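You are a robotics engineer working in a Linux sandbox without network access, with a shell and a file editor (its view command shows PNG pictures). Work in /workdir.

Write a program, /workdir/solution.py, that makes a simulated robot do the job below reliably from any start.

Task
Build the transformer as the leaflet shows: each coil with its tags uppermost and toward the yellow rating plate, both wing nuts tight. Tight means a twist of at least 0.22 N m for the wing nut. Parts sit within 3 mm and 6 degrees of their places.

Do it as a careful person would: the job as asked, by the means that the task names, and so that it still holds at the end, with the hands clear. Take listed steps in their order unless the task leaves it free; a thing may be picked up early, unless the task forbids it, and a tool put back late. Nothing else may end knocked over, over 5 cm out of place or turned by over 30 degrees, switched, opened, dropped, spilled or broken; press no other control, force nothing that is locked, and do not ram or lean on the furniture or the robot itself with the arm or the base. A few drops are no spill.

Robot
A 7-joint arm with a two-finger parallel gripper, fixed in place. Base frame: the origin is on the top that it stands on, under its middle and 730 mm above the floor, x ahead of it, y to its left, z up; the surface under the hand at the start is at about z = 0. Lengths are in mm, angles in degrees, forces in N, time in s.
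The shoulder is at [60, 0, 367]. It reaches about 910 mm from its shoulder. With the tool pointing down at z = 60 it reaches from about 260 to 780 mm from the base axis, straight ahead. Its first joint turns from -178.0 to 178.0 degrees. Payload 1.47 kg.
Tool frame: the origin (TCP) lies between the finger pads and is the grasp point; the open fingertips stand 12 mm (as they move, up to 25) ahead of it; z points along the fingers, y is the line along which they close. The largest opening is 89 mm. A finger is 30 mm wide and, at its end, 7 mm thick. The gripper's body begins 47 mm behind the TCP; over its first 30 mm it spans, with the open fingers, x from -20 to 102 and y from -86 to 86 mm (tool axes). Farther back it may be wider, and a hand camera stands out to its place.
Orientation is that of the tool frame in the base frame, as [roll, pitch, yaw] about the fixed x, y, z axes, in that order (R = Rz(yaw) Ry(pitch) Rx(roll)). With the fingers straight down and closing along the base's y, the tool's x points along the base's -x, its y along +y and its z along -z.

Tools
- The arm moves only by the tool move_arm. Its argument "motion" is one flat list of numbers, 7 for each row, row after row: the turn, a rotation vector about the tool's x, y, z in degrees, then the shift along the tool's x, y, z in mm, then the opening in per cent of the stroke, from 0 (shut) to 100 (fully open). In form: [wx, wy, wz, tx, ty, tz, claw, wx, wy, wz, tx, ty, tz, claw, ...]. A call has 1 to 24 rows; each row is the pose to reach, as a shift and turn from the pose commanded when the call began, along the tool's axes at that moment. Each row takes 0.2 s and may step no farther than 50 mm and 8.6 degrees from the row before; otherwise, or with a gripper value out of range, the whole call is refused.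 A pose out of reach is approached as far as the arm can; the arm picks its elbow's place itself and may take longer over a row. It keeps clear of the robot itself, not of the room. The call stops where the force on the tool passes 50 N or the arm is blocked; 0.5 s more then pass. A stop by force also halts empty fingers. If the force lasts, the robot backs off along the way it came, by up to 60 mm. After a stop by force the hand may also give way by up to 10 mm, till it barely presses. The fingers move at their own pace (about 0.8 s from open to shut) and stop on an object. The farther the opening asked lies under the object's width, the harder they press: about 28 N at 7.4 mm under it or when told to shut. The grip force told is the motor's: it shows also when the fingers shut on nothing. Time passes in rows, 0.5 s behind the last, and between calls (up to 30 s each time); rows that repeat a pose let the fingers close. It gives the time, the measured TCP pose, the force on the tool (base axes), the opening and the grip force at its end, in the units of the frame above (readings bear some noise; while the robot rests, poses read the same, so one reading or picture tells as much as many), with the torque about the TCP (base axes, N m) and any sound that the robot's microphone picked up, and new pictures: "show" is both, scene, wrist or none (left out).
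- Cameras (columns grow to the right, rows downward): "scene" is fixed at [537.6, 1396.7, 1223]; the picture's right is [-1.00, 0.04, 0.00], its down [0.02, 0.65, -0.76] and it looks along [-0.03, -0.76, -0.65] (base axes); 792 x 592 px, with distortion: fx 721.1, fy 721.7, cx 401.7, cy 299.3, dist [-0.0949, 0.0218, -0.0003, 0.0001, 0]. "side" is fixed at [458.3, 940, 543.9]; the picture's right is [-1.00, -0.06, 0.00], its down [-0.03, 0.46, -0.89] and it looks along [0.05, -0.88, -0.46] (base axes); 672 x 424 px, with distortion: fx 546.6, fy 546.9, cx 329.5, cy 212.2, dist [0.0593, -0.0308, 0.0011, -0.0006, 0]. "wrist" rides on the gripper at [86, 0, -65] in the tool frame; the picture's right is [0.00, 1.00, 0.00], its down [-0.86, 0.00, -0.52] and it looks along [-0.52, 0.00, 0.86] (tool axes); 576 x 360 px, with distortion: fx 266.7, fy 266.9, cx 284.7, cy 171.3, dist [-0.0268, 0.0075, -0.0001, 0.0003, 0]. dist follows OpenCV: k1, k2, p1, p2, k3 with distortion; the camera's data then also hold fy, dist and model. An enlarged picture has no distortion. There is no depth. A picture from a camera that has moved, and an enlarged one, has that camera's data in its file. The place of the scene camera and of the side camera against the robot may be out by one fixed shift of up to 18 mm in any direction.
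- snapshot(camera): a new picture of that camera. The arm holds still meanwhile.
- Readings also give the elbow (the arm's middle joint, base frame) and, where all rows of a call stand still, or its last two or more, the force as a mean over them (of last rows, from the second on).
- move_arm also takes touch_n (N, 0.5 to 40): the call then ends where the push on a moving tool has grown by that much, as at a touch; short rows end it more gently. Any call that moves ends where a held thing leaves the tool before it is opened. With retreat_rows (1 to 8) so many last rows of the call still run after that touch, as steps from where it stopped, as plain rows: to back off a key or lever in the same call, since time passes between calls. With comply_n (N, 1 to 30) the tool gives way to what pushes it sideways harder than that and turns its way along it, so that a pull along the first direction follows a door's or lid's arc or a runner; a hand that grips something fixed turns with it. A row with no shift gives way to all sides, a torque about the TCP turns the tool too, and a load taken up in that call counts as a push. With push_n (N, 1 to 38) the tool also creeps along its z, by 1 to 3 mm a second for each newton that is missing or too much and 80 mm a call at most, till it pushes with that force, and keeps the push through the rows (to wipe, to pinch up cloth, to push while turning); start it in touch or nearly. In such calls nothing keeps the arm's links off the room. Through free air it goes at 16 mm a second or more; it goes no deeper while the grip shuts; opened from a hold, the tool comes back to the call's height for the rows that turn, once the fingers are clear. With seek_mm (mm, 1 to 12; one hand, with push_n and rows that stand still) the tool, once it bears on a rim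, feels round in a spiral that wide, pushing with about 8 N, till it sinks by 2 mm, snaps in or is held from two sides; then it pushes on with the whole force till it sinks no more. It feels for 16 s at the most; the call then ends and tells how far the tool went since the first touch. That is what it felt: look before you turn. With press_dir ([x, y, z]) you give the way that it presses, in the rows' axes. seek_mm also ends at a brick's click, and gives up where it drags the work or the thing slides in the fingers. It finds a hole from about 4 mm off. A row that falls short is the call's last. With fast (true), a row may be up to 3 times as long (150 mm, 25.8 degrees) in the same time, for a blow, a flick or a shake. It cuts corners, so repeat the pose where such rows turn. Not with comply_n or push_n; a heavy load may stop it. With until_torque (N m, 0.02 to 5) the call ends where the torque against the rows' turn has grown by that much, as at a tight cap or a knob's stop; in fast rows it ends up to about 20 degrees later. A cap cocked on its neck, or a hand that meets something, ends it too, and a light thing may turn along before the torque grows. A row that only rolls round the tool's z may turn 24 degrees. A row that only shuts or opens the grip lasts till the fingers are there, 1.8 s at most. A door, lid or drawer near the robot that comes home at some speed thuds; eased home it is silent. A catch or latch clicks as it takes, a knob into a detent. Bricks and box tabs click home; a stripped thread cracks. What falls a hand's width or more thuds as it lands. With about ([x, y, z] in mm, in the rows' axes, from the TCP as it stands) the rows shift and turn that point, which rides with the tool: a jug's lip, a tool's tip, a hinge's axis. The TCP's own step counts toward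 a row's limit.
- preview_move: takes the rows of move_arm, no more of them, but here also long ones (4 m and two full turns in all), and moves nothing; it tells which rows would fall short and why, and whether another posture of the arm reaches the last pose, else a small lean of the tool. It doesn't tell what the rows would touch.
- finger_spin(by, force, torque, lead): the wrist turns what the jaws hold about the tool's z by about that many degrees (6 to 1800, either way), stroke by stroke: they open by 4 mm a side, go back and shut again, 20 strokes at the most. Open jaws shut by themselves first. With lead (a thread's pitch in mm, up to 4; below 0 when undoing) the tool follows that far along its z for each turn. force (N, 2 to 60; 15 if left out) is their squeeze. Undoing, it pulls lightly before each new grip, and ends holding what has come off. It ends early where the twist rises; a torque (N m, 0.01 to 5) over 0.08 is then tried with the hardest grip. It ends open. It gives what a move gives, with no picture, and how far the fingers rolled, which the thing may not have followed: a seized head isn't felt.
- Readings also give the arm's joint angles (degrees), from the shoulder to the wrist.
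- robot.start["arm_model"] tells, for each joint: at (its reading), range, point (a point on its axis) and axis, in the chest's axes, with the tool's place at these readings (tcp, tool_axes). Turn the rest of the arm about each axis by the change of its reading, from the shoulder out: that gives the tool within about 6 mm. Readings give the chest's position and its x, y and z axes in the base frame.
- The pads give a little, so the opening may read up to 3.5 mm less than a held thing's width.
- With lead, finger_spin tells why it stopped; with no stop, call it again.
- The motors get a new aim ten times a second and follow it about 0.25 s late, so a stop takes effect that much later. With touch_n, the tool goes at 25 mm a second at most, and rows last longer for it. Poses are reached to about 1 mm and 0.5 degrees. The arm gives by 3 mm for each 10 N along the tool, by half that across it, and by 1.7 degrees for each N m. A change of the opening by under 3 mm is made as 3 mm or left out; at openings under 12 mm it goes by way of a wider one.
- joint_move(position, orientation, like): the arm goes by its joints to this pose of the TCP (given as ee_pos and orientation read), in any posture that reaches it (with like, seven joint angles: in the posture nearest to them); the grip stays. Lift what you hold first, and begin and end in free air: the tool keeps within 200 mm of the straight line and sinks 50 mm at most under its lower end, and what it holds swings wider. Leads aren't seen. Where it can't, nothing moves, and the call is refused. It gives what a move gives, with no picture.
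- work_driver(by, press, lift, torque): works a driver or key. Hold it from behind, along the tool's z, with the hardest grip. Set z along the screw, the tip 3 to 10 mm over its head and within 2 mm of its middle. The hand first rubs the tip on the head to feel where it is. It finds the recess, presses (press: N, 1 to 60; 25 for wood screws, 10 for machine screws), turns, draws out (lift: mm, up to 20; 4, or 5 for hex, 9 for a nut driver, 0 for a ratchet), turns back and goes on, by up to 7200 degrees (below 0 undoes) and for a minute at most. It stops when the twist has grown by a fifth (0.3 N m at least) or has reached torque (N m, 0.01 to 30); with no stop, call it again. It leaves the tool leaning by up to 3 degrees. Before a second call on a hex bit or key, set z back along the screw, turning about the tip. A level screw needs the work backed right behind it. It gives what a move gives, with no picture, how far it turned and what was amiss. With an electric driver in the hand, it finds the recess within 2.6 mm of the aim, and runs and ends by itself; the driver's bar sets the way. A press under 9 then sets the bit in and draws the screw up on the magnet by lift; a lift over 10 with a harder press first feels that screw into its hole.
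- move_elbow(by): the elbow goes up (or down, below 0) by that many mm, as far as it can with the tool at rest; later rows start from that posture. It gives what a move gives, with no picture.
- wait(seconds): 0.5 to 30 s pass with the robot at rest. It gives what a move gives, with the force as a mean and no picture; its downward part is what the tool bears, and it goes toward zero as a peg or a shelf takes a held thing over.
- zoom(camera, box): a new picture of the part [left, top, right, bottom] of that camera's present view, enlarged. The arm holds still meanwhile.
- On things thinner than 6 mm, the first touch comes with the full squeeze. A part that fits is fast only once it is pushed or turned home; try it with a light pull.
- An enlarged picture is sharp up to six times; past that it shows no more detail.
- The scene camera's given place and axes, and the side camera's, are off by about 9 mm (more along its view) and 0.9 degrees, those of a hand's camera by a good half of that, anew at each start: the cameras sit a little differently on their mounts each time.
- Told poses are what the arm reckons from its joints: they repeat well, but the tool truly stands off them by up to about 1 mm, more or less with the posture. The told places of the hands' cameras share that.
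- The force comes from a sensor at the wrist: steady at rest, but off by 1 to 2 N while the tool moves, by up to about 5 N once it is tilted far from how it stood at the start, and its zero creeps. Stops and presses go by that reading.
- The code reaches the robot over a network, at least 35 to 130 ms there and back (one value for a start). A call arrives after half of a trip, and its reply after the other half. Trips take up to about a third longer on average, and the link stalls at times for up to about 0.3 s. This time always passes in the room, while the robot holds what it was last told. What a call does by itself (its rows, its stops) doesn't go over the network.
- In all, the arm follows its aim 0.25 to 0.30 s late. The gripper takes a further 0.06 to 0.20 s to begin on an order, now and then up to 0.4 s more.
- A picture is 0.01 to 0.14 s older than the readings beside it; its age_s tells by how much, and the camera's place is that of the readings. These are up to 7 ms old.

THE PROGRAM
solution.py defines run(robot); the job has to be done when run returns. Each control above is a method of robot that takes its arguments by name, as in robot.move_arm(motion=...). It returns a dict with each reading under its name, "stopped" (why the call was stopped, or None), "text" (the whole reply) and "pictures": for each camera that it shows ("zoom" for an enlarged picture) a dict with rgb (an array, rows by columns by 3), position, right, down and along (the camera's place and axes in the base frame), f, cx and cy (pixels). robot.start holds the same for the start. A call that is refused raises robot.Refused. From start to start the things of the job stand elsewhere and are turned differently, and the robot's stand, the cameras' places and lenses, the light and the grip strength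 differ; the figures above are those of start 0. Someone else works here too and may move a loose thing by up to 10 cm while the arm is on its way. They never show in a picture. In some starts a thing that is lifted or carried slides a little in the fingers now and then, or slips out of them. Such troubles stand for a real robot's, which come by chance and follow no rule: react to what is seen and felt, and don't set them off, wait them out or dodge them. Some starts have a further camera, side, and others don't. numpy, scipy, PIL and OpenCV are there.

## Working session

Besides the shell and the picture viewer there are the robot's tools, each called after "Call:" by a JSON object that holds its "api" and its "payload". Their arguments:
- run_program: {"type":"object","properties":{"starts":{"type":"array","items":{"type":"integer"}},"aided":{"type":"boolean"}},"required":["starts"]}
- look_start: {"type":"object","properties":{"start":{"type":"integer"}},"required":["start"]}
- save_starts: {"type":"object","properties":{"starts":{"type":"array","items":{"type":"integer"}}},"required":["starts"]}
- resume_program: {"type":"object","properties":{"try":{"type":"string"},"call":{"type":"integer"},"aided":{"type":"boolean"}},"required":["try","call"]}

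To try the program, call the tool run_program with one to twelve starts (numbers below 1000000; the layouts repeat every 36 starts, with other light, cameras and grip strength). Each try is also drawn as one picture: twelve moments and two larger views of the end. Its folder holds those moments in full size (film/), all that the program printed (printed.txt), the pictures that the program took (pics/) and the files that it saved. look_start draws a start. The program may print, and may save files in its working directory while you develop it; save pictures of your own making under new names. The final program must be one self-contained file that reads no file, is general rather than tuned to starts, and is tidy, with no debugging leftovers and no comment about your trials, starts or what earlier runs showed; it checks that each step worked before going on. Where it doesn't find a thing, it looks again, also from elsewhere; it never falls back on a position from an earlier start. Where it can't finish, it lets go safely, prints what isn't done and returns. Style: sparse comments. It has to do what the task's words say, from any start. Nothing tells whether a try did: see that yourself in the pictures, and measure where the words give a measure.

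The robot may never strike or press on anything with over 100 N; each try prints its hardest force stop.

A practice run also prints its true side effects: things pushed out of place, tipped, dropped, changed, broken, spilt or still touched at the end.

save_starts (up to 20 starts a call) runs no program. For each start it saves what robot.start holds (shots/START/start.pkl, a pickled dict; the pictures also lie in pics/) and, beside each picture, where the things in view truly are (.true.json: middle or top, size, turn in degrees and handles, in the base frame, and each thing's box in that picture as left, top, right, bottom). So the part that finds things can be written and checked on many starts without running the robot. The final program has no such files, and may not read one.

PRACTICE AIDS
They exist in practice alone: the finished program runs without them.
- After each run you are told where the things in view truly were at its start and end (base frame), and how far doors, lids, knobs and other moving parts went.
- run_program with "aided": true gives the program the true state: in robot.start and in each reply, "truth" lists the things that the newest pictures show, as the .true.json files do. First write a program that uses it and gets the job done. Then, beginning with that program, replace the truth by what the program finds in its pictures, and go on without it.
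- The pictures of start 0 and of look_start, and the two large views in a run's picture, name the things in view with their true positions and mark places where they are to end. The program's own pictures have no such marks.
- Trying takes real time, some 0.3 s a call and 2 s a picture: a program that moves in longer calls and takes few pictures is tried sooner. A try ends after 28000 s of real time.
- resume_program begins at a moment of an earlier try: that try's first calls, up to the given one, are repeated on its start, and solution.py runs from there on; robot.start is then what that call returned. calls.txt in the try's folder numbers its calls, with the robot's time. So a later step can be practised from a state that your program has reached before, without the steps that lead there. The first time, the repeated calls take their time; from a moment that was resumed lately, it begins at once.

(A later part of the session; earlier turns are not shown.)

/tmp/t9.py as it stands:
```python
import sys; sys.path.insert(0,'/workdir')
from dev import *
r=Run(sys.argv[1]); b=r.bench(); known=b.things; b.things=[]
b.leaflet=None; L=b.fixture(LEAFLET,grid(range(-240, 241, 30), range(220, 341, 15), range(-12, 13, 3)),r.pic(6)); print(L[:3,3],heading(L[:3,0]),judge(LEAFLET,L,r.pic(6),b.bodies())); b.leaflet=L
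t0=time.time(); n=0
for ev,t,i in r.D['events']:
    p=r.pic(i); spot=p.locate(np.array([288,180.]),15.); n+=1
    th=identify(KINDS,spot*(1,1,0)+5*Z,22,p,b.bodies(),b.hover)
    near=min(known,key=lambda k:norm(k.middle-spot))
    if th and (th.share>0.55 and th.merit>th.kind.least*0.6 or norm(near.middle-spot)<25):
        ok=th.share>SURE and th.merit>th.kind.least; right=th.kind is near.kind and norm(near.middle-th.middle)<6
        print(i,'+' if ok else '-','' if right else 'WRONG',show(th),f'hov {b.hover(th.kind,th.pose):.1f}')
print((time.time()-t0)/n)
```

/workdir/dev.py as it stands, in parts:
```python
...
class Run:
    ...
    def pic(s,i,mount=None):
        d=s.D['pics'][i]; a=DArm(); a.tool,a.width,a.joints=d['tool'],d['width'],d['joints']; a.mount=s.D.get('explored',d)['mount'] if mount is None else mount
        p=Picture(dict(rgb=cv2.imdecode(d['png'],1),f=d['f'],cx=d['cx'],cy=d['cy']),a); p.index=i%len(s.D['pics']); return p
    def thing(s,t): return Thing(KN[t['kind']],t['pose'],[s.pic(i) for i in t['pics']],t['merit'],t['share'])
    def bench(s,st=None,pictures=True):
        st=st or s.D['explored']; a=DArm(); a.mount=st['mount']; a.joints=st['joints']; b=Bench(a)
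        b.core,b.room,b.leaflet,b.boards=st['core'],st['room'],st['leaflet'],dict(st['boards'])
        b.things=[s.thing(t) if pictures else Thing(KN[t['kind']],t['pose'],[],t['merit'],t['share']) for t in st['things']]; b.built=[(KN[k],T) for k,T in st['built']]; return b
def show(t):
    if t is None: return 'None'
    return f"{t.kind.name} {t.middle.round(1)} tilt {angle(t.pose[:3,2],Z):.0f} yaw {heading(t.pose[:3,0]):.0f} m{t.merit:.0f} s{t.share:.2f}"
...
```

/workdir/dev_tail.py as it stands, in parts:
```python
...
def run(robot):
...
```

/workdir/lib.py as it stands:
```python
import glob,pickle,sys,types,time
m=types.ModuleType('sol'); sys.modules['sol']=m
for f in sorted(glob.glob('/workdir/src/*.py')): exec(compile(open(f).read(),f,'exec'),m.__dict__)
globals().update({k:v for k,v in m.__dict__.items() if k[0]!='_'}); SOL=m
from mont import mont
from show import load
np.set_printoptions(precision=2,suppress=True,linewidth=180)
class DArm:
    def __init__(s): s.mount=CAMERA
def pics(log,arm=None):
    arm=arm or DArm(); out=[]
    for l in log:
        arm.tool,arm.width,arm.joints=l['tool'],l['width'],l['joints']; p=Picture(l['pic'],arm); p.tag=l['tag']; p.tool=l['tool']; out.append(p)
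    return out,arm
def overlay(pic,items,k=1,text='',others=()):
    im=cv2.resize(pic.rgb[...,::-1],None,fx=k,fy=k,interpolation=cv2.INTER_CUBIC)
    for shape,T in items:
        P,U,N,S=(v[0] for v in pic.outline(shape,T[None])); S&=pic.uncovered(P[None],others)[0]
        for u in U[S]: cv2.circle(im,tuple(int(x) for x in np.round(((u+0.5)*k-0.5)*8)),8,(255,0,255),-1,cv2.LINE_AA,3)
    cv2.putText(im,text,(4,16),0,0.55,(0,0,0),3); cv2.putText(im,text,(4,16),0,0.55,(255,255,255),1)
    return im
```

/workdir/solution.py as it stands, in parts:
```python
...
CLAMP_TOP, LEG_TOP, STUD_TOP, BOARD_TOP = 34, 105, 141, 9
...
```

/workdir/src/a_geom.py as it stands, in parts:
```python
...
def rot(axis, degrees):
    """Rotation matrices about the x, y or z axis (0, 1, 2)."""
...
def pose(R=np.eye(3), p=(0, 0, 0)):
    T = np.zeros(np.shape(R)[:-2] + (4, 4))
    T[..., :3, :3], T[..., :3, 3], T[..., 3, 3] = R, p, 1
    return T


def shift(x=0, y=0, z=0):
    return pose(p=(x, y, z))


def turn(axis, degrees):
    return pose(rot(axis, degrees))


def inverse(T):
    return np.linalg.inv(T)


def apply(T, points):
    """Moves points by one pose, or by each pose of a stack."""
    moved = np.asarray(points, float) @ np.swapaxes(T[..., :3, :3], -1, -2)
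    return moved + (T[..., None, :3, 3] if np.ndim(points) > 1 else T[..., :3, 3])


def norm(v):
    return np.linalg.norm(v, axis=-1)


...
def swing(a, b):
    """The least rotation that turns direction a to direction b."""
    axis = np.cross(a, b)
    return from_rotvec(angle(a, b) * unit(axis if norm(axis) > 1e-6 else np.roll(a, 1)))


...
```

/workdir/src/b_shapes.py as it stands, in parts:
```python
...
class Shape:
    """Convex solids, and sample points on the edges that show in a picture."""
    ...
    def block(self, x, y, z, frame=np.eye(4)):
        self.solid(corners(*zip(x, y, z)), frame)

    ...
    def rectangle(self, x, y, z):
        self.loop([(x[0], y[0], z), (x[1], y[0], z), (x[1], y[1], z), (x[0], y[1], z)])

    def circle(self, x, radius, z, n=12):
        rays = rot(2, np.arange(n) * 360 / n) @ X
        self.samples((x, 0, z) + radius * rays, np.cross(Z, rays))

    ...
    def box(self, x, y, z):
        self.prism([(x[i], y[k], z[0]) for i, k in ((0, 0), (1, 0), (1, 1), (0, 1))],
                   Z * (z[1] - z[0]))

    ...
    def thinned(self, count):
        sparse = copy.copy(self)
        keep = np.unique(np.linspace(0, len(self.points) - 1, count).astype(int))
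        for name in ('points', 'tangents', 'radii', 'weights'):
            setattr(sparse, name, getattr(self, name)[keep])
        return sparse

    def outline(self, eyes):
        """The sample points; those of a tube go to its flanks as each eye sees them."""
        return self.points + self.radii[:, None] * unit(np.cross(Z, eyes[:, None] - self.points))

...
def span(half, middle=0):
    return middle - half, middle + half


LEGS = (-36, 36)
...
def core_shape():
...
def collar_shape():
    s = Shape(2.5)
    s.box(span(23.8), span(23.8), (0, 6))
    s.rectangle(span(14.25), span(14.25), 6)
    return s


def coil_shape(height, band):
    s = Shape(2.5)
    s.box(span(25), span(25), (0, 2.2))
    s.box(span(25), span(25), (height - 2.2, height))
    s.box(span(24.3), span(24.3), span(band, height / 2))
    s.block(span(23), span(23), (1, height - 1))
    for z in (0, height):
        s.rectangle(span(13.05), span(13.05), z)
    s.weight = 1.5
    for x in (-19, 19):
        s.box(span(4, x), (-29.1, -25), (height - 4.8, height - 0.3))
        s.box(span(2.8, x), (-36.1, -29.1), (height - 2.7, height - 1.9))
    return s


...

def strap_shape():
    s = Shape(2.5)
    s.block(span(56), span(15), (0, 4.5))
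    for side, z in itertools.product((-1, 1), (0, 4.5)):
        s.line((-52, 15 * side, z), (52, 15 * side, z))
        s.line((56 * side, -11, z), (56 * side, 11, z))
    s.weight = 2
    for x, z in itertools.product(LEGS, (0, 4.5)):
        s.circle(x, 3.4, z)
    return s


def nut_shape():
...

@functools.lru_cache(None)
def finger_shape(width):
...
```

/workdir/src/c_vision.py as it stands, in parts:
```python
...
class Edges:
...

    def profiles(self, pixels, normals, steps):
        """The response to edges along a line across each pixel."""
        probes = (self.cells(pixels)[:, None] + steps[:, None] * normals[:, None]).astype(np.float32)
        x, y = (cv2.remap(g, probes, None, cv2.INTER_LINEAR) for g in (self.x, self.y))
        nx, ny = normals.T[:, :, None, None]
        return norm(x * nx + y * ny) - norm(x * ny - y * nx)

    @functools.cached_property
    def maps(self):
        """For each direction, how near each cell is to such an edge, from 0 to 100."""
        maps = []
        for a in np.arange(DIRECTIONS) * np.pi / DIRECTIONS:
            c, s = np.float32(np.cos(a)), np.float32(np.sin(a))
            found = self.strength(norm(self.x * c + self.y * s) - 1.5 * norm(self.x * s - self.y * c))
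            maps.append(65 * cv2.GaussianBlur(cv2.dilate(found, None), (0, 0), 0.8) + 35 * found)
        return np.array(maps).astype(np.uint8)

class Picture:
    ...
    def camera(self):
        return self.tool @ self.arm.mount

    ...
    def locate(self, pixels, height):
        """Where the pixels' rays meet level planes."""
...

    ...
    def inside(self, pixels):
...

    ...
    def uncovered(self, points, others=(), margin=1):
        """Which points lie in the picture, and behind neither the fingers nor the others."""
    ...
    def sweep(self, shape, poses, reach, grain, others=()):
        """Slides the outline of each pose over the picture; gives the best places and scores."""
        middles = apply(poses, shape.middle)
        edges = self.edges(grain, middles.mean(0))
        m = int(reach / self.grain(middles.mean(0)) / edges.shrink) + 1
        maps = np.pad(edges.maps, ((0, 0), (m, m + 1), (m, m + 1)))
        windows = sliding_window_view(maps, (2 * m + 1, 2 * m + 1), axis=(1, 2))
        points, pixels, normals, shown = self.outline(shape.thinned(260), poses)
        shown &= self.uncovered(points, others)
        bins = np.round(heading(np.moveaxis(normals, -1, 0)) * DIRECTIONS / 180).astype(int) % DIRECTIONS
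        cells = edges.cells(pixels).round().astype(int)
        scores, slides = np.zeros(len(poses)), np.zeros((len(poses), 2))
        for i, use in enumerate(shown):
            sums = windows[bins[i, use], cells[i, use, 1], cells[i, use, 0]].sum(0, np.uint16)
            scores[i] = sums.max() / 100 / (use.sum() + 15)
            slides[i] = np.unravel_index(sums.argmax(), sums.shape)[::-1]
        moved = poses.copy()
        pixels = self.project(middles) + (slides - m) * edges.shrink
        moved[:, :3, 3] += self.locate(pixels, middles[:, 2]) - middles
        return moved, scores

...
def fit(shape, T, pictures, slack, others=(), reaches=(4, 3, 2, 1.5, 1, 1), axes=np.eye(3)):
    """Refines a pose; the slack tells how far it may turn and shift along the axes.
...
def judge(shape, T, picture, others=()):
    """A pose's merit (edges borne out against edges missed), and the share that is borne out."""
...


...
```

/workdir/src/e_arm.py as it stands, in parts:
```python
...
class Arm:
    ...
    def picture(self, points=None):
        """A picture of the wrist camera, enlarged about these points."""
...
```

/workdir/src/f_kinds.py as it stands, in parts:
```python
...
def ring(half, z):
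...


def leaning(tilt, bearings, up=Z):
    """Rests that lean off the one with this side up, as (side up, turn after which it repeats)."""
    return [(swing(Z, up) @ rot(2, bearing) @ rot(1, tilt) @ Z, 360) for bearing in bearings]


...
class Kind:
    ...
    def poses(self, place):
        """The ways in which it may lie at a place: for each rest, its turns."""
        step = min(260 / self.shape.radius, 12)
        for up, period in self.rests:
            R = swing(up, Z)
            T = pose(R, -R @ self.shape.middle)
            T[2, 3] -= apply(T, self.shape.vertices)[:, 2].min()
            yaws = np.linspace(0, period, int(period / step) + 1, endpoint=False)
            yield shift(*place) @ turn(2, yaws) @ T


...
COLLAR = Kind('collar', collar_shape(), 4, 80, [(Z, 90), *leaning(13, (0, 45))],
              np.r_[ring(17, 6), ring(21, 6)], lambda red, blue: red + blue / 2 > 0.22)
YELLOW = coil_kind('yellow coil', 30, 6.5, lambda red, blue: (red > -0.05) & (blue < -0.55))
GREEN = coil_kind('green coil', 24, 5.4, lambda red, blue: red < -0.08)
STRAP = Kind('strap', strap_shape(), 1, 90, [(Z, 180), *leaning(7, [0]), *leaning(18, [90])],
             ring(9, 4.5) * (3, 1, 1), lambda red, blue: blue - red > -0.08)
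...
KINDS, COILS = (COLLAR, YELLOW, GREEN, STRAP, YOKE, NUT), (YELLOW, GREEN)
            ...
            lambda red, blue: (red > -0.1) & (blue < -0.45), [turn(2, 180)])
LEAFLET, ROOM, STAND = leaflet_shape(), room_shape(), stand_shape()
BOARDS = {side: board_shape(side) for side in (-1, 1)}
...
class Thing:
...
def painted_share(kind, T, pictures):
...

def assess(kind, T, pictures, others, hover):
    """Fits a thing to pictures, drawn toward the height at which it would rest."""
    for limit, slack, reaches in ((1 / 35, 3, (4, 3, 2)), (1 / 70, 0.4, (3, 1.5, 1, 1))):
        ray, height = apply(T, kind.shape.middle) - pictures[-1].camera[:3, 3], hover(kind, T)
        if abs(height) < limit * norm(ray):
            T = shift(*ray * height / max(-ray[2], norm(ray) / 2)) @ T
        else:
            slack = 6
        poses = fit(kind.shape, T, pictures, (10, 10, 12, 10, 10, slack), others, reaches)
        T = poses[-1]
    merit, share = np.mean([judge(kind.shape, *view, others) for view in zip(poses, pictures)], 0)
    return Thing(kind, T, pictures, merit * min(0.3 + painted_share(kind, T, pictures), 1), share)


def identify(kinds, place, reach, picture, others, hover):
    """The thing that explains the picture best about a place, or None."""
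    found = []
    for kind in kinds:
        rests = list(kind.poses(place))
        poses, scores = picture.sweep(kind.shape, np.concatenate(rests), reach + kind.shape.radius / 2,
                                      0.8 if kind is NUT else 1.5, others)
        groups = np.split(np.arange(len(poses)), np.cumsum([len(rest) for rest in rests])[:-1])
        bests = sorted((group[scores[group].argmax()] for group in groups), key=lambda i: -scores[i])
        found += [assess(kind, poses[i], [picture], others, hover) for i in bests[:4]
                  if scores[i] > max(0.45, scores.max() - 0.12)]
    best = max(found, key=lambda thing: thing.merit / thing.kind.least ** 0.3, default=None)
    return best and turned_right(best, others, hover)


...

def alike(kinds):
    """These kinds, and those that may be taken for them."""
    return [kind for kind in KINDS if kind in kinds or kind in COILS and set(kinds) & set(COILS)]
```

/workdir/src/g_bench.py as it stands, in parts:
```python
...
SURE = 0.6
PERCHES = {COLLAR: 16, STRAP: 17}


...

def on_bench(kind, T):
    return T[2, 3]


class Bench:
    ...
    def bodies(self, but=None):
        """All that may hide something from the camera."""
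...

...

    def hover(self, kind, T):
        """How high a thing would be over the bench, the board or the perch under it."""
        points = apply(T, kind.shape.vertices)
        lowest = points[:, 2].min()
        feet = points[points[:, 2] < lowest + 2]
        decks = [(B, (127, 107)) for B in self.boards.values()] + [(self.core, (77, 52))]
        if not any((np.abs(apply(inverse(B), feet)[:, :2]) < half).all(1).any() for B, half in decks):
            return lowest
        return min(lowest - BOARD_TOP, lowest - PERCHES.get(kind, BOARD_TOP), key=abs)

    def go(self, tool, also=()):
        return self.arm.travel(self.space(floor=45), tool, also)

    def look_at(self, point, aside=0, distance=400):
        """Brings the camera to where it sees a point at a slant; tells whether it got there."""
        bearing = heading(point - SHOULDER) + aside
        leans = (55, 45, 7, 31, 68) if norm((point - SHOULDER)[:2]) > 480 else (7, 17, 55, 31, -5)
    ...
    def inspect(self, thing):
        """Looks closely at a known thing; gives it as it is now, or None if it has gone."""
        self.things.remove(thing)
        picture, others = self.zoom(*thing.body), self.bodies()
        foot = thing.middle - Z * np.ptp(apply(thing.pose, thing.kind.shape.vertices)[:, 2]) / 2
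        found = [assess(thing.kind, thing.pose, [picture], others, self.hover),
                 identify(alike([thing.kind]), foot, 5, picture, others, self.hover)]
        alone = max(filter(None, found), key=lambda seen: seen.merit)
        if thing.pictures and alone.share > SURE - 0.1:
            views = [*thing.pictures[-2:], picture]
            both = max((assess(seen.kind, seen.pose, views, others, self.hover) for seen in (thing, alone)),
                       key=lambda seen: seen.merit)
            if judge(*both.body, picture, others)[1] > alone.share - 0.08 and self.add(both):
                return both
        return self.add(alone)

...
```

```bash
cd /workdir && python - <<'E'
p='src/f_kinds.py'; s=open(p).read()
old=s[s.index("def assess("):s.index("def identify(")]
new='''def assess(kind, T, pictures, others, hover):
    """Fits a thing to pictures, drawn toward the height at which it would rest."""
    level = np.abs(T[2, :3]).max() > 0.9993
    stages = ((1 / 30, 0.1, 0.3, (4, 3, 2)) if level else (1 / 30, 10, 2, (4, 3, 2)),
              (1 / 70, 10, 0.4, (1.5, 1, 1) if level else (3, 2, 1.5, 1)))
    for limit, tilt, rise, reaches in stages:
        ray, height = apply(T, kind.shape.middle) - pictures[-1].camera[:3, 3], hover(kind, T)
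        if abs(height) < limit * norm(ray):
            T = shift(*ray * height / max(-ray[2], norm(ray) / 2)) @ T
        else:
            rise = 6
        poses = fit(kind.shape, T, pictures, (tilt, tilt, 12, 10, 10, rise), others, reaches)
        T = poses[-1]
    merit, share = np.mean([judge(kind.shape, *view, others) for view in zip(poses, pictures)], 0)
    return Thing(kind, T, pictures, merit * min(0.3 + painted_share(kind, T, pictures), 1), share)


'''
s=s.replace(old,new); open(p,'w').write(s)
p='src/g_bench.py'; s=open(p).read()
s=s.replace("PERCHES = {COLLAR: 16, STRAP: 17}\n","")
old=s[s.index("    def hover("):s.index("    def go(")]
new='''    def hover(self, kind, T):
        """How high a thing would be over the bench, the board or the stand under it."""
        points = apply(T, kind.shape.vertices)
        lowest, ground = points[:, 2].min(), 0
        feet = points[points[:, 2] < lowest + 2]
        for side, deck in [*self.boards.items(), (0, self.core)]:
            if (np.abs(apply(inverse(deck), feet)[:, :2]) < ((127, 107) if side else (77, 52))).all(1).any():
                x, y, _ = apply(inverse(deck) @ T, kind.shape.middle)
                if kind is COLLAR and side and np.hypot(abs(side * x + 45) - 40, y + 45) < 12:
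                    return lowest - 16
                if kind is STRAP and side > 0 and np.hypot(x - 85, y - 40) < 20:
                    return lowest - 17
                ground = BOARD_TOP
        return lowest - ground

'''
s=s.replace(old,new); open(p,'w').write(s)
E
cat > /tmp/t10.py <<'E'
import sys; sys.path.insert(0,'/workdir')
from dev import *
import cProfile,pstats
r=Run('012_start0'); b=r.bench(); known=b.things; b.things=[]
def f():
  for i in (8,12,13,15,17):
    p=r.pic(i); spot=p.locate(np.array([288,180.]),15.)
    print(show(identify(KINDS,spot*(1,1,0)+5*Z,22,p,b.bodies(),b.hover)))
cProfile.run('f()','/tmp/prof'); pstats.Stats('/tmp/prof').sort_stats('tottime').print_stats(14)
E
python /tmp/t10.py | cut -c1-150 | grep -v '^$'
```

```text
yellow coil [692.2 388.   18.6] tilt 172 yaw -81 m255 s0.76
yoke [734.2 150.4  17.2] tilt 22 yaw 49 m259 s0.90
collar [533.3 195.1  23.2] tilt 7 yaw 46 m124 s0.76
yoke [553.5 290.9  30.5] tilt 93 yaw -136 m23 s0.45
strap [559.  290.5  11.2] tilt 4 yaw 45 m25 s0.47
Sun Dec 27 11:18:41 2026    /tmp/prof
         2230813 function calls (2230753 primitive calls) in 17.005 seconds
   Ordered by: internal time
   List reduced from 318 to 14 due to restriction <14>
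   ncalls  tottime  percall  cumtime  percall filename:lineno(function)
     2732    4.623    0.002    6.931    0.003 /workdir/src/b_shapes.py:77(hides)
    95074    2.973    0.000    2.973    0.000 {method 'reduce' of 'numpy.ufunc' objects}
       30    1.524    0.051   11.155    0.372 /workdir/src/c_vision.py:155(sweep)
    17607    0.860    0.000    0.939    0.000 /workdir/src/a_geom.py:56(apply)
      105    0.527    0.005    1.273    0.012 /workdir/src/c_vision.py:140(evidence)
      932    0.445    0.000    6.388    0.007 /workdir/src/c_vision.py:84(uncovered)
     2721    0.439    0.000    0.874    0.000 /workdir/src/c_vision.py:57(project)
     1594    0.259    0.000    0.259    0.000 {remap}
      827    0.238    0.000    3.960    0.005 /workdir/src/c_vision.py:102(outline)
     4895    0.184    0.000    0.691    0.000 /workdir/src/a_geom.py:66(unit)
      797    0.168    0.000    0.578    0.001 /workdir/src/c_vision.py:25(profiles)
```

```bash
cd /workdir && python - <<'E'
p='src/b_shapes.py'; s=open(p).read()
old=s[s.index("def coil_shape("):s.index("def strap_shape(")]
new='''def bobbin_shape(height, band):
    s = Shape(2.5)
    s.box(span(25), span(25), (0, 2.2))
    s.box(span(25), span(25), (height - 2.2, height))
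    s.box(span(24.3), span(24.3), span(band, height / 2))
    s.block(span(23), span(23), (1, height - 1))
    for z in (0, height):
        s.rectangle(span(13.05), span(13.05), z)
    return s


def coil_shape(height, band):
    s = bobbin_shape(height, band)
    s.weight = 1.5
    for x in (-19, 19):
        s.box(span(4, x), (-29.1, -25), (height - 4.8, height - 0.3))
        s.box(span(2.8, x), (-36.1, -29.1), (height - 2.7, height - 1.9))
    return s


def bar_shape():
    s = Shape(2.5)
    s.box(span(48.5), span(12.5), (0, 24))
    return s


def yoke_shape():
    s = bar_shape()
    s.weight = 3
    for x, z in itertools.product(LEGS, (0, 24)):
        s.circle(x, 3.45, z)
    return s


'''
s=s.replace(old,new); open(p,'w').write(s)

p='src/c_vision.py'; s=open(p).read()
s=s.replace('''        points, pixels, normals, shown = self.outline(shape.thinned(260), poses)
        shown &= self.uncovered(points, others)
''','''        points, pixels, normals, shown = self.outline(shape.thinned(240), poses)
        places, which = np.unique((points[shown] // 4).astype(np.int64) @ (1, 1 << 12, 1 << 24),
                                  return_index=True, return_inverse=True)[1:]
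        shown[shown] = self.uncovered(points[shown][places], others)[which]
        shown &= self.inside(pixels)
''')
open(p,'w').write(s)

p='src/f_kinds.py'; s=open(p).read()
old=s[s.index("def leaning("):s.index("LEAFLET, ROOM")]
new='''def leaning(tilt, bearings, period=360, up=Z):
    """Rests that lean off the one with this side up, as (side up, turn after which it repeats)."""
    return [(swing(Z, up) @ rot(2, bearing) @ rot(1, tilt) @ Z, period) for bearing in bearings]


@dataclass(eq=False)
class Kind:
    """A sort of thing. It is searched by its sketch, which is the same for all its twins."""
    name: str
    count: int
    least: float
    shape: Shape
    sketch: Shape
    rests: list
    twins: list
    paint: np.ndarray
    painted: object

    def poses(self, place):
        """The ways in which it may lie at a place: for each rest, its turns."""
        step = min(260 / self.sketch.radius, 12)
        for up, period in self.rests:
            R = swing(up, Z)
            T = pose(R, -R @ self.sketch.middle)
            T[2, 3] -= apply(T, self.sketch.vertices)[:, 2].min()
            yaws = np.linspace(0, period, int(period / step) + 1, endpoint=False)
            for quarter in np.array_split(yaws, period // 90 if up[2] < 0.999 and len(self.rests) < 10 else 1):
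                yield shift(*place) @ turn(2, quarter) @ T


def coil_kind(name, height, band, painted):
    rests = [(Z, 90), (X, 180), *leaning(7, (0, 45)), *leaning(12, (0, 30, 60)), *leaning(19, (0, 30, 60))]
    twins = [turn(2, yaw) @ flip for yaw in range(0, 360, 90)
             for flip in (SAME, shift(z=height) @ turn(1, 180))]
    paint = np.r_[ring(24.3, height / 2 - 2.5), ring(24.3, height / 2 + 2.5)]
    return Kind(name, 2, 120, coil_shape(height, band), bobbin_shape(height, band), rests, twins, paint, painted)


SAME = np.eye(4)
COLLAR = Kind('collar', 4, 80, collar_shape(), collar_shape(), [(Z, 90), *leaning(13, (0, 45))], [SAME],
              np.r_[ring(17, 6), ring(21, 6)], lambda red, blue: red + blue / 2 > 0.22)
YELLOW = coil_kind('yellow coil', 30, 6.5, lambda red, blue: (red > -0.05) & (blue < -0.55))
GREEN = coil_kind('green coil', 24, 5.4, lambda red, blue: red < -0.08)
STRAP = Kind('strap', 1, 110, strap_shape(), strap_shape(), [(Z, 180), *leaning(6, [0]), *leaning(18, [90])],
             [SAME], ring(9, 4.5) * (3, 1, 1), lambda red, blue: blue - red > -0.08)
YOKE = Kind('yoke', 1, 130, yoke_shape(), bar_shape(),
            [(Z, 180), (X, 90), *leaning(6, [0]), *leaning(12, (0, 50)), *leaning(20, [90])],
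            [SAME, shift(z=12) @ turn(0, 90) @ shift(z=-12)],
            np.concatenate([ring(12.5, z) * (2.5, 1, 1) for z in (0, 12, 24)]),
            lambda red, blue: (red > -0.06) & (red < 0.25) & (blue - red < 0))
NUT = Kind('wing nut', 2, 40, nut_shape(), nut_shape(),
           [(Z, 180), (-Z, 180), (Y, 360), *leaning(22, range(0, 360, 45), up=Y), *leaning(22, (0, 90))], [SAME],
           np.array([(x, y, z) for x, z in ((-14, 14), (14, 14), (-11, 10), (11, 10)) for y in (-1.7, 1.7)]),
           lambda red, blue: (red < 0.4) & (blue > -0.7))
KINDS, COILS = (COLLAR, YELLOW, GREEN, STRAP, YOKE, NUT), (YELLOW, GREEN)
CORE = Kind('core', 1, 200, core_shape(), core_shape(), [(Z, 180)], [SAME, turn(2, 180)],
            ring(1, 8.1) * (30, 10, 1) - 37.8 * Y, lambda red, blue: (red > -0.1) & (blue < -0.45))
'''
s=s.replace(old,new)
s=s.replace('''            for quarter in np.array_split(yaws, period // 90 if up[2] < 0.999 and len(self.rests) < 10 else 1):
                yield shift(*place) @ turn(2, quarter) @ T
''','''            yield shift(*place) @ turn(2, yaws) @ T
''')
old=s[s.index("def assess("):s.index("def alike(")]
new='''def assess(kind, T, pictures, others, hover, rough=False):
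    """Fits a thing, or roughly its sketch, to pictures; it is drawn to the height of its rest."""
    shape = kind.sketch if rough else kind.shape
    level = np.abs(T[2, :3]).max() > 0.9993
    stages = ((1 / 30, 0.1, 0.3, (4, 3, 2)) if level else (1 / 30, 10, 2, (4, 3, 2)),
              (1 / 70, 10, 0.4, (1.5, 1, 1) if level else (3, 2, 1.5, 1)))
    for limit, tilt, rise, reaches in stages:
        ray, height = apply(T, shape.middle) - pictures[-1].camera[:3, 3], hover(shape, T)
        if abs(height) < limit * norm(ray):
            T = shift(*ray * height / max(-ray[2], norm(ray) / 2)) @ T
        else:
            rise = 6
        poses = fit(shape, T, pictures, (tilt, tilt, 12, 10, 10, rise), others, reaches)
        T = poses[-1]
    merit, share = np.mean([judge(shape, *view, others) for view in zip(poses, pictures)], 0)
    return Thing(kind, T, pictures, merit * min(0.3 + painted_share(kind, T, pictures), 1), share)


def best_of(things):
    return max(filter(None, things), key=lambda thing: thing.merit / thing.kind.least ** 0.3, default=None)


def best_twin(thing, pictures, others, hover):
    return best_of(assess(thing.kind, thing.pose @ twin, pictures, others, hover) for twin in thing.kind.twins)


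def identify(kinds, place, reach, picture, others, hover):
    """The thing that explains the picture best about a place, or None."""
    found = []
    for kind in kinds:
        rests = list(kind.poses(place))
        poses, scores = picture.sweep(kind.sketch, np.concatenate(rests), reach + kind.shape.radius / 2,
                                      0.8 if kind is NUT else 1.2, others)
        groups = np.split(np.arange(len(poses)), np.cumsum([len(rest) for rest in rests])[:-1])
        bests = sorted((group[scores[group].argmax()] for group in groups), key=lambda i: -scores[i])
        best = best_of(assess(kind, poses[i], [picture], others, hover, rough=True)
                       for i in bests[:5] if scores[i] > max(0.5, scores.max() - 0.12))
        if best and best.share > 0.5:
            found.append(best_twin(best, [picture], others, hover))
    return best_of(found)


'''
s=s.replace(old,new); open(p,'w').write(s)

p='src/g_bench.py'; s=open(p).read()
s=s.replace("def on_bench(kind, T)","def on_bench(shape, T)").replace("def hover(self, kind, T)","def hover(self, shape, T)")
s=s.replace("points = apply(T, kind.shape.vertices)\n        lowest","points = apply(T, shape.vertices)\n        lowest").replace("@ T, kind.shape.middle)\n","@ T, shape.middle)\n")
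s=s.replace("if kind is COLLAR and","if shape is COLLAR.shape and").replace("if kind is STRAP and","if shape is STRAP.shape and")
s=s.replace("assess(thing.kind, thing.pose, [picture], others, self.hover),","best_twin(thing, [picture], others, self.hover),")
s=s.replace("alone = max(filter(None, found), key=lambda seen: seen.merit)","alone = best_of(found)")
s=s.replace('''            both = max((assess(seen.kind, seen.pose, views, others, self.hover) for seen in (thing, alone)),
                       key=lambda seen: seen.merit)
''','''            both = best_of(assess(seen.kind, seen.pose, views, others, self.hover) for seen in (thing, alone))
''')
open(p,'w').write(s)
p='src/b_shapes.py'; s=open(p).read()
for n in ('core','collar','strap','nut'): s=s.replace(f"def {n}_shape():",f"@functools.cache\ndef {n}_shape():")
s=s.replace("@functools.lru_cache(None)","@functools.cache"); open(p,'w').write(s)
E
sed -i 's/b.hover(th.kind,/b.hover(th.kind.shape,/' /tmp/t9.py
python /tmp/t9.py 012_start0 > /tmp/a.txt & python /tmp/t9.py 012_start31 > /tmp/b.txt; wait; cat /tmp/a.txt /tmp/b.txt | cut -c1-100 | sed 's/yellow coil/Y/; s/green coil/G/; s/  */ /g; s/tilt /t/; s/yaw /y/; s/ hov /h/' | paste - - | column -t -s$'\t'
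```

```text
bash: column: command not found
```

```bash
cd /workdir && cat > /tmp/two.sh <<'E'
cat /tmp/a.txt /tmp/b.txt | cut -c1-100 | sed 's/yellow coil/Y/; s/green coil/G/; s/  */ /g; s/tilt /t/; s/yaw /y/; s/ hov .*//; s/\.[0-9]\([] ]\)/\1/g' | paste -d'|' - - 
E
sh /tmp/two.sh
```

```text
[ 567.06 -187.38 0. ] -131.61117831449795 [654.58 0.98]|8 + Y [685 392. 19] t9 y-172 m306 s0.77
9 + Y [685 392 19] t9 y-172 m308 s0.77|10 + wing nut [787 294. 7] t90 y141 m79 s0.76
11 + G [616 177 21] t3 y-144 m217 s0.80|12 + yoke [734 150 17] t22 y49 m257 s0.90
13 + collar [533 195. 22] t7 y45 m119 s0.74|14 + collar [589 250 21] t4 y45 m128 s0.77
16 + yoke [735 150 15] t22 y47 m257 s0.90|19 + Y [685 392 19] t9 y-172 m283 s0.76
20 + WRONG collar [589 250 21] t4 y45 m127 s0.77|23 + Y [685 392 19] t9 y-172 m304 s0.78
30 + yoke [735 150 15] t20 y48 m180 s0.75|38 + Y [686 394 19] t8 y-172 m328 s0.80
39 + wing nut [788 296 7] t91 y141 m77 s0.76|40 + G [617 178 21] t1 y-144 m234 s0.84
41 + collar [534 195 19] t0 y45 m169 s0.84|42 + collar [590 251 19] t0 y45 m158 s0.77
43 + yoke [735 152 16] t23 y48 m266 s0.91|44 + Y [686. 394 19] t8 y-171 m326 s0.80
45 + wing nut [788 296 7] t91 y141 m87 s0.81|46 + Y [685 394 19] t8 y-171 m324 s0.81
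47 + collar [534 195 19] t1 y135 m176 s0.86|49 + Y [686. 394 19] t8 y-171 m323 s0.80
52 - WRONG yoke [561 287 9] t25 y-138 m125 s0.68|56 + collar [534 195 19] t1 y45 m174 s0.90
59 + collar [534 195 19] t1 y-45 m172 s0.90|67 + collar [531 191 22] t9 y47 m94 s0.61
73 + Y [ 376 -114 24] t1 y-167 m311 s0.79|74 + G [ 294 -150 21] t1 y-134 m252 s0.86
75 + collar [222 -81 19] t0 y46 m184 s0.86|76 + wing nut [ 192 -264 10] t0 y20 m76 s0.77
77 + collar [277 -23 19] t0 y46 m198 s0.91|78 + Y [ 376 -114 24] t1 y-167 m315 s0.80
81 - WRONG yoke [ 215 -245 21] t98 y136 m81 s0.63|82 + strap [ 222 -205 20] t2 y136 m170 s0.92
83 - WRONG strap [ 233 -215 16] t3 y136 m69 s0.57|90 + collar [277 -23 19] t1 y46 m157 s0.90
109 + G [ 294 -150 21] t1 y-133 m214 s0.81|110 + collar [222 -82 19] t0 y47 m156 s0.82
111 + collar [277 -24 19] t1 y47 m179 s0.89|112 + Y [ 376 -114 24] t1 y-166 m244 s0.84
113 + strap [ 222 -206. 20] t2 y137 m183 s0.80|114 + wing nut [ 193 -265 10] t1 y21 m77 s0.81
2.1799304829193997|[ 628.43 -104.17 0. ] -138.2369928618083 [655.93 0.98]
8 + Y [533 352 27] t5 y128 m222 s0.75|9 + G [597 220 21] t1 y-112 m193 s0.79
10 + wing nut [454 304 7] t92 y20 m62 s0.78|11 + yoke [688 304 14] t89 y133 m224 s0.89
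12 + collar [519 250 20] t2 y45 m138 s0.80|14 + collar [462 194 19] t1 y45 m149 s0.79
17 + Y [533 353 25. ] t0 y128 m248 s0.80|19 + yoke [689. 304 13] t90 y133 m148 s0.85
32 + wing nut [454 304 7] t92 y19 m61 s0.77|35 + Y [533 353 24] t0 y128 m369 s0.84
36 + G [597 220 22] t4 y-113 m248 s0.83|37 + wing nut [453 304 7] t89 y20 m79 s0.74
38 + yoke [688 304 12] t90 y132 m248 s0.88|39 + collar [519 250 19] t1 y45 m152 s0.76
40 + collar [462 194. 19] t1 y44 m175 s0.85|42 + wing nut [453 304 7] t91 y19 m72 s0.71
43 + WRONG collar [462 194 20] t2 y45 m180 s0.87|46 + WRONG Y [532 353 24] t0 y128 m331 s0.84
47 + WRONG Y [527 357 18. ] t174 y35 m187 s0.64|48 + G [597 220 22] t4 y-113 m217 s0.83
51 + wing nut [453 304 7] t91 y19 m74 s0.72|55 + yoke [688 304 13. ] t90 y132 m220 s0.92
64 + collar [519 250 19] t1 y45 m161 s0.78|66 + Y [ 341 -158 22] t16 y142 m309 s0.83
67 + G [ 159 -319 12] t1 y-35 m322 s0.83|68 + G [ 159 -319 12] t1 y-35 m329 s0.84
69 + collar [174 -94 19] t1 y45 m116 s0.70|70 + collar [230 -37 20] t2 y45 m104 s0.70
71 + strap [ 170 -217 20] t1 y-46 m235 s0.92|73 + collar [230 -37 20] t2 y45 m113 s0.73
74 + WRONG collar [174 -94. 19] t1 y45 m118 s0.70|75 + collar [230 -37 20] t2 y45 m117 s0.74
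76 + collar [230 -37 22] t9 y135 m103 s0.70|77 - WRONG strap [326 2 8] t27 y135 m88 s0.64
79 - WRONG strap [325 2 12] t26 y136 m73 s0.58|92 + Y [ 341 -160 20] t13 y141 m252 s0.84
93 + G [ 158 -320 12] t0 y-35 m334 s0.84|94 + collar [173 -94 19] t0 y45 m188 s0.91
95 + collar [230 -38 19] t1 y45 m193 s0.93|96 + strap [ 169 -218 19] t0 y135 m209 s0.86
97 + wing nut [ 95 -144. 19] t1 y46 m82 s0.78|2.2068479855855307
```

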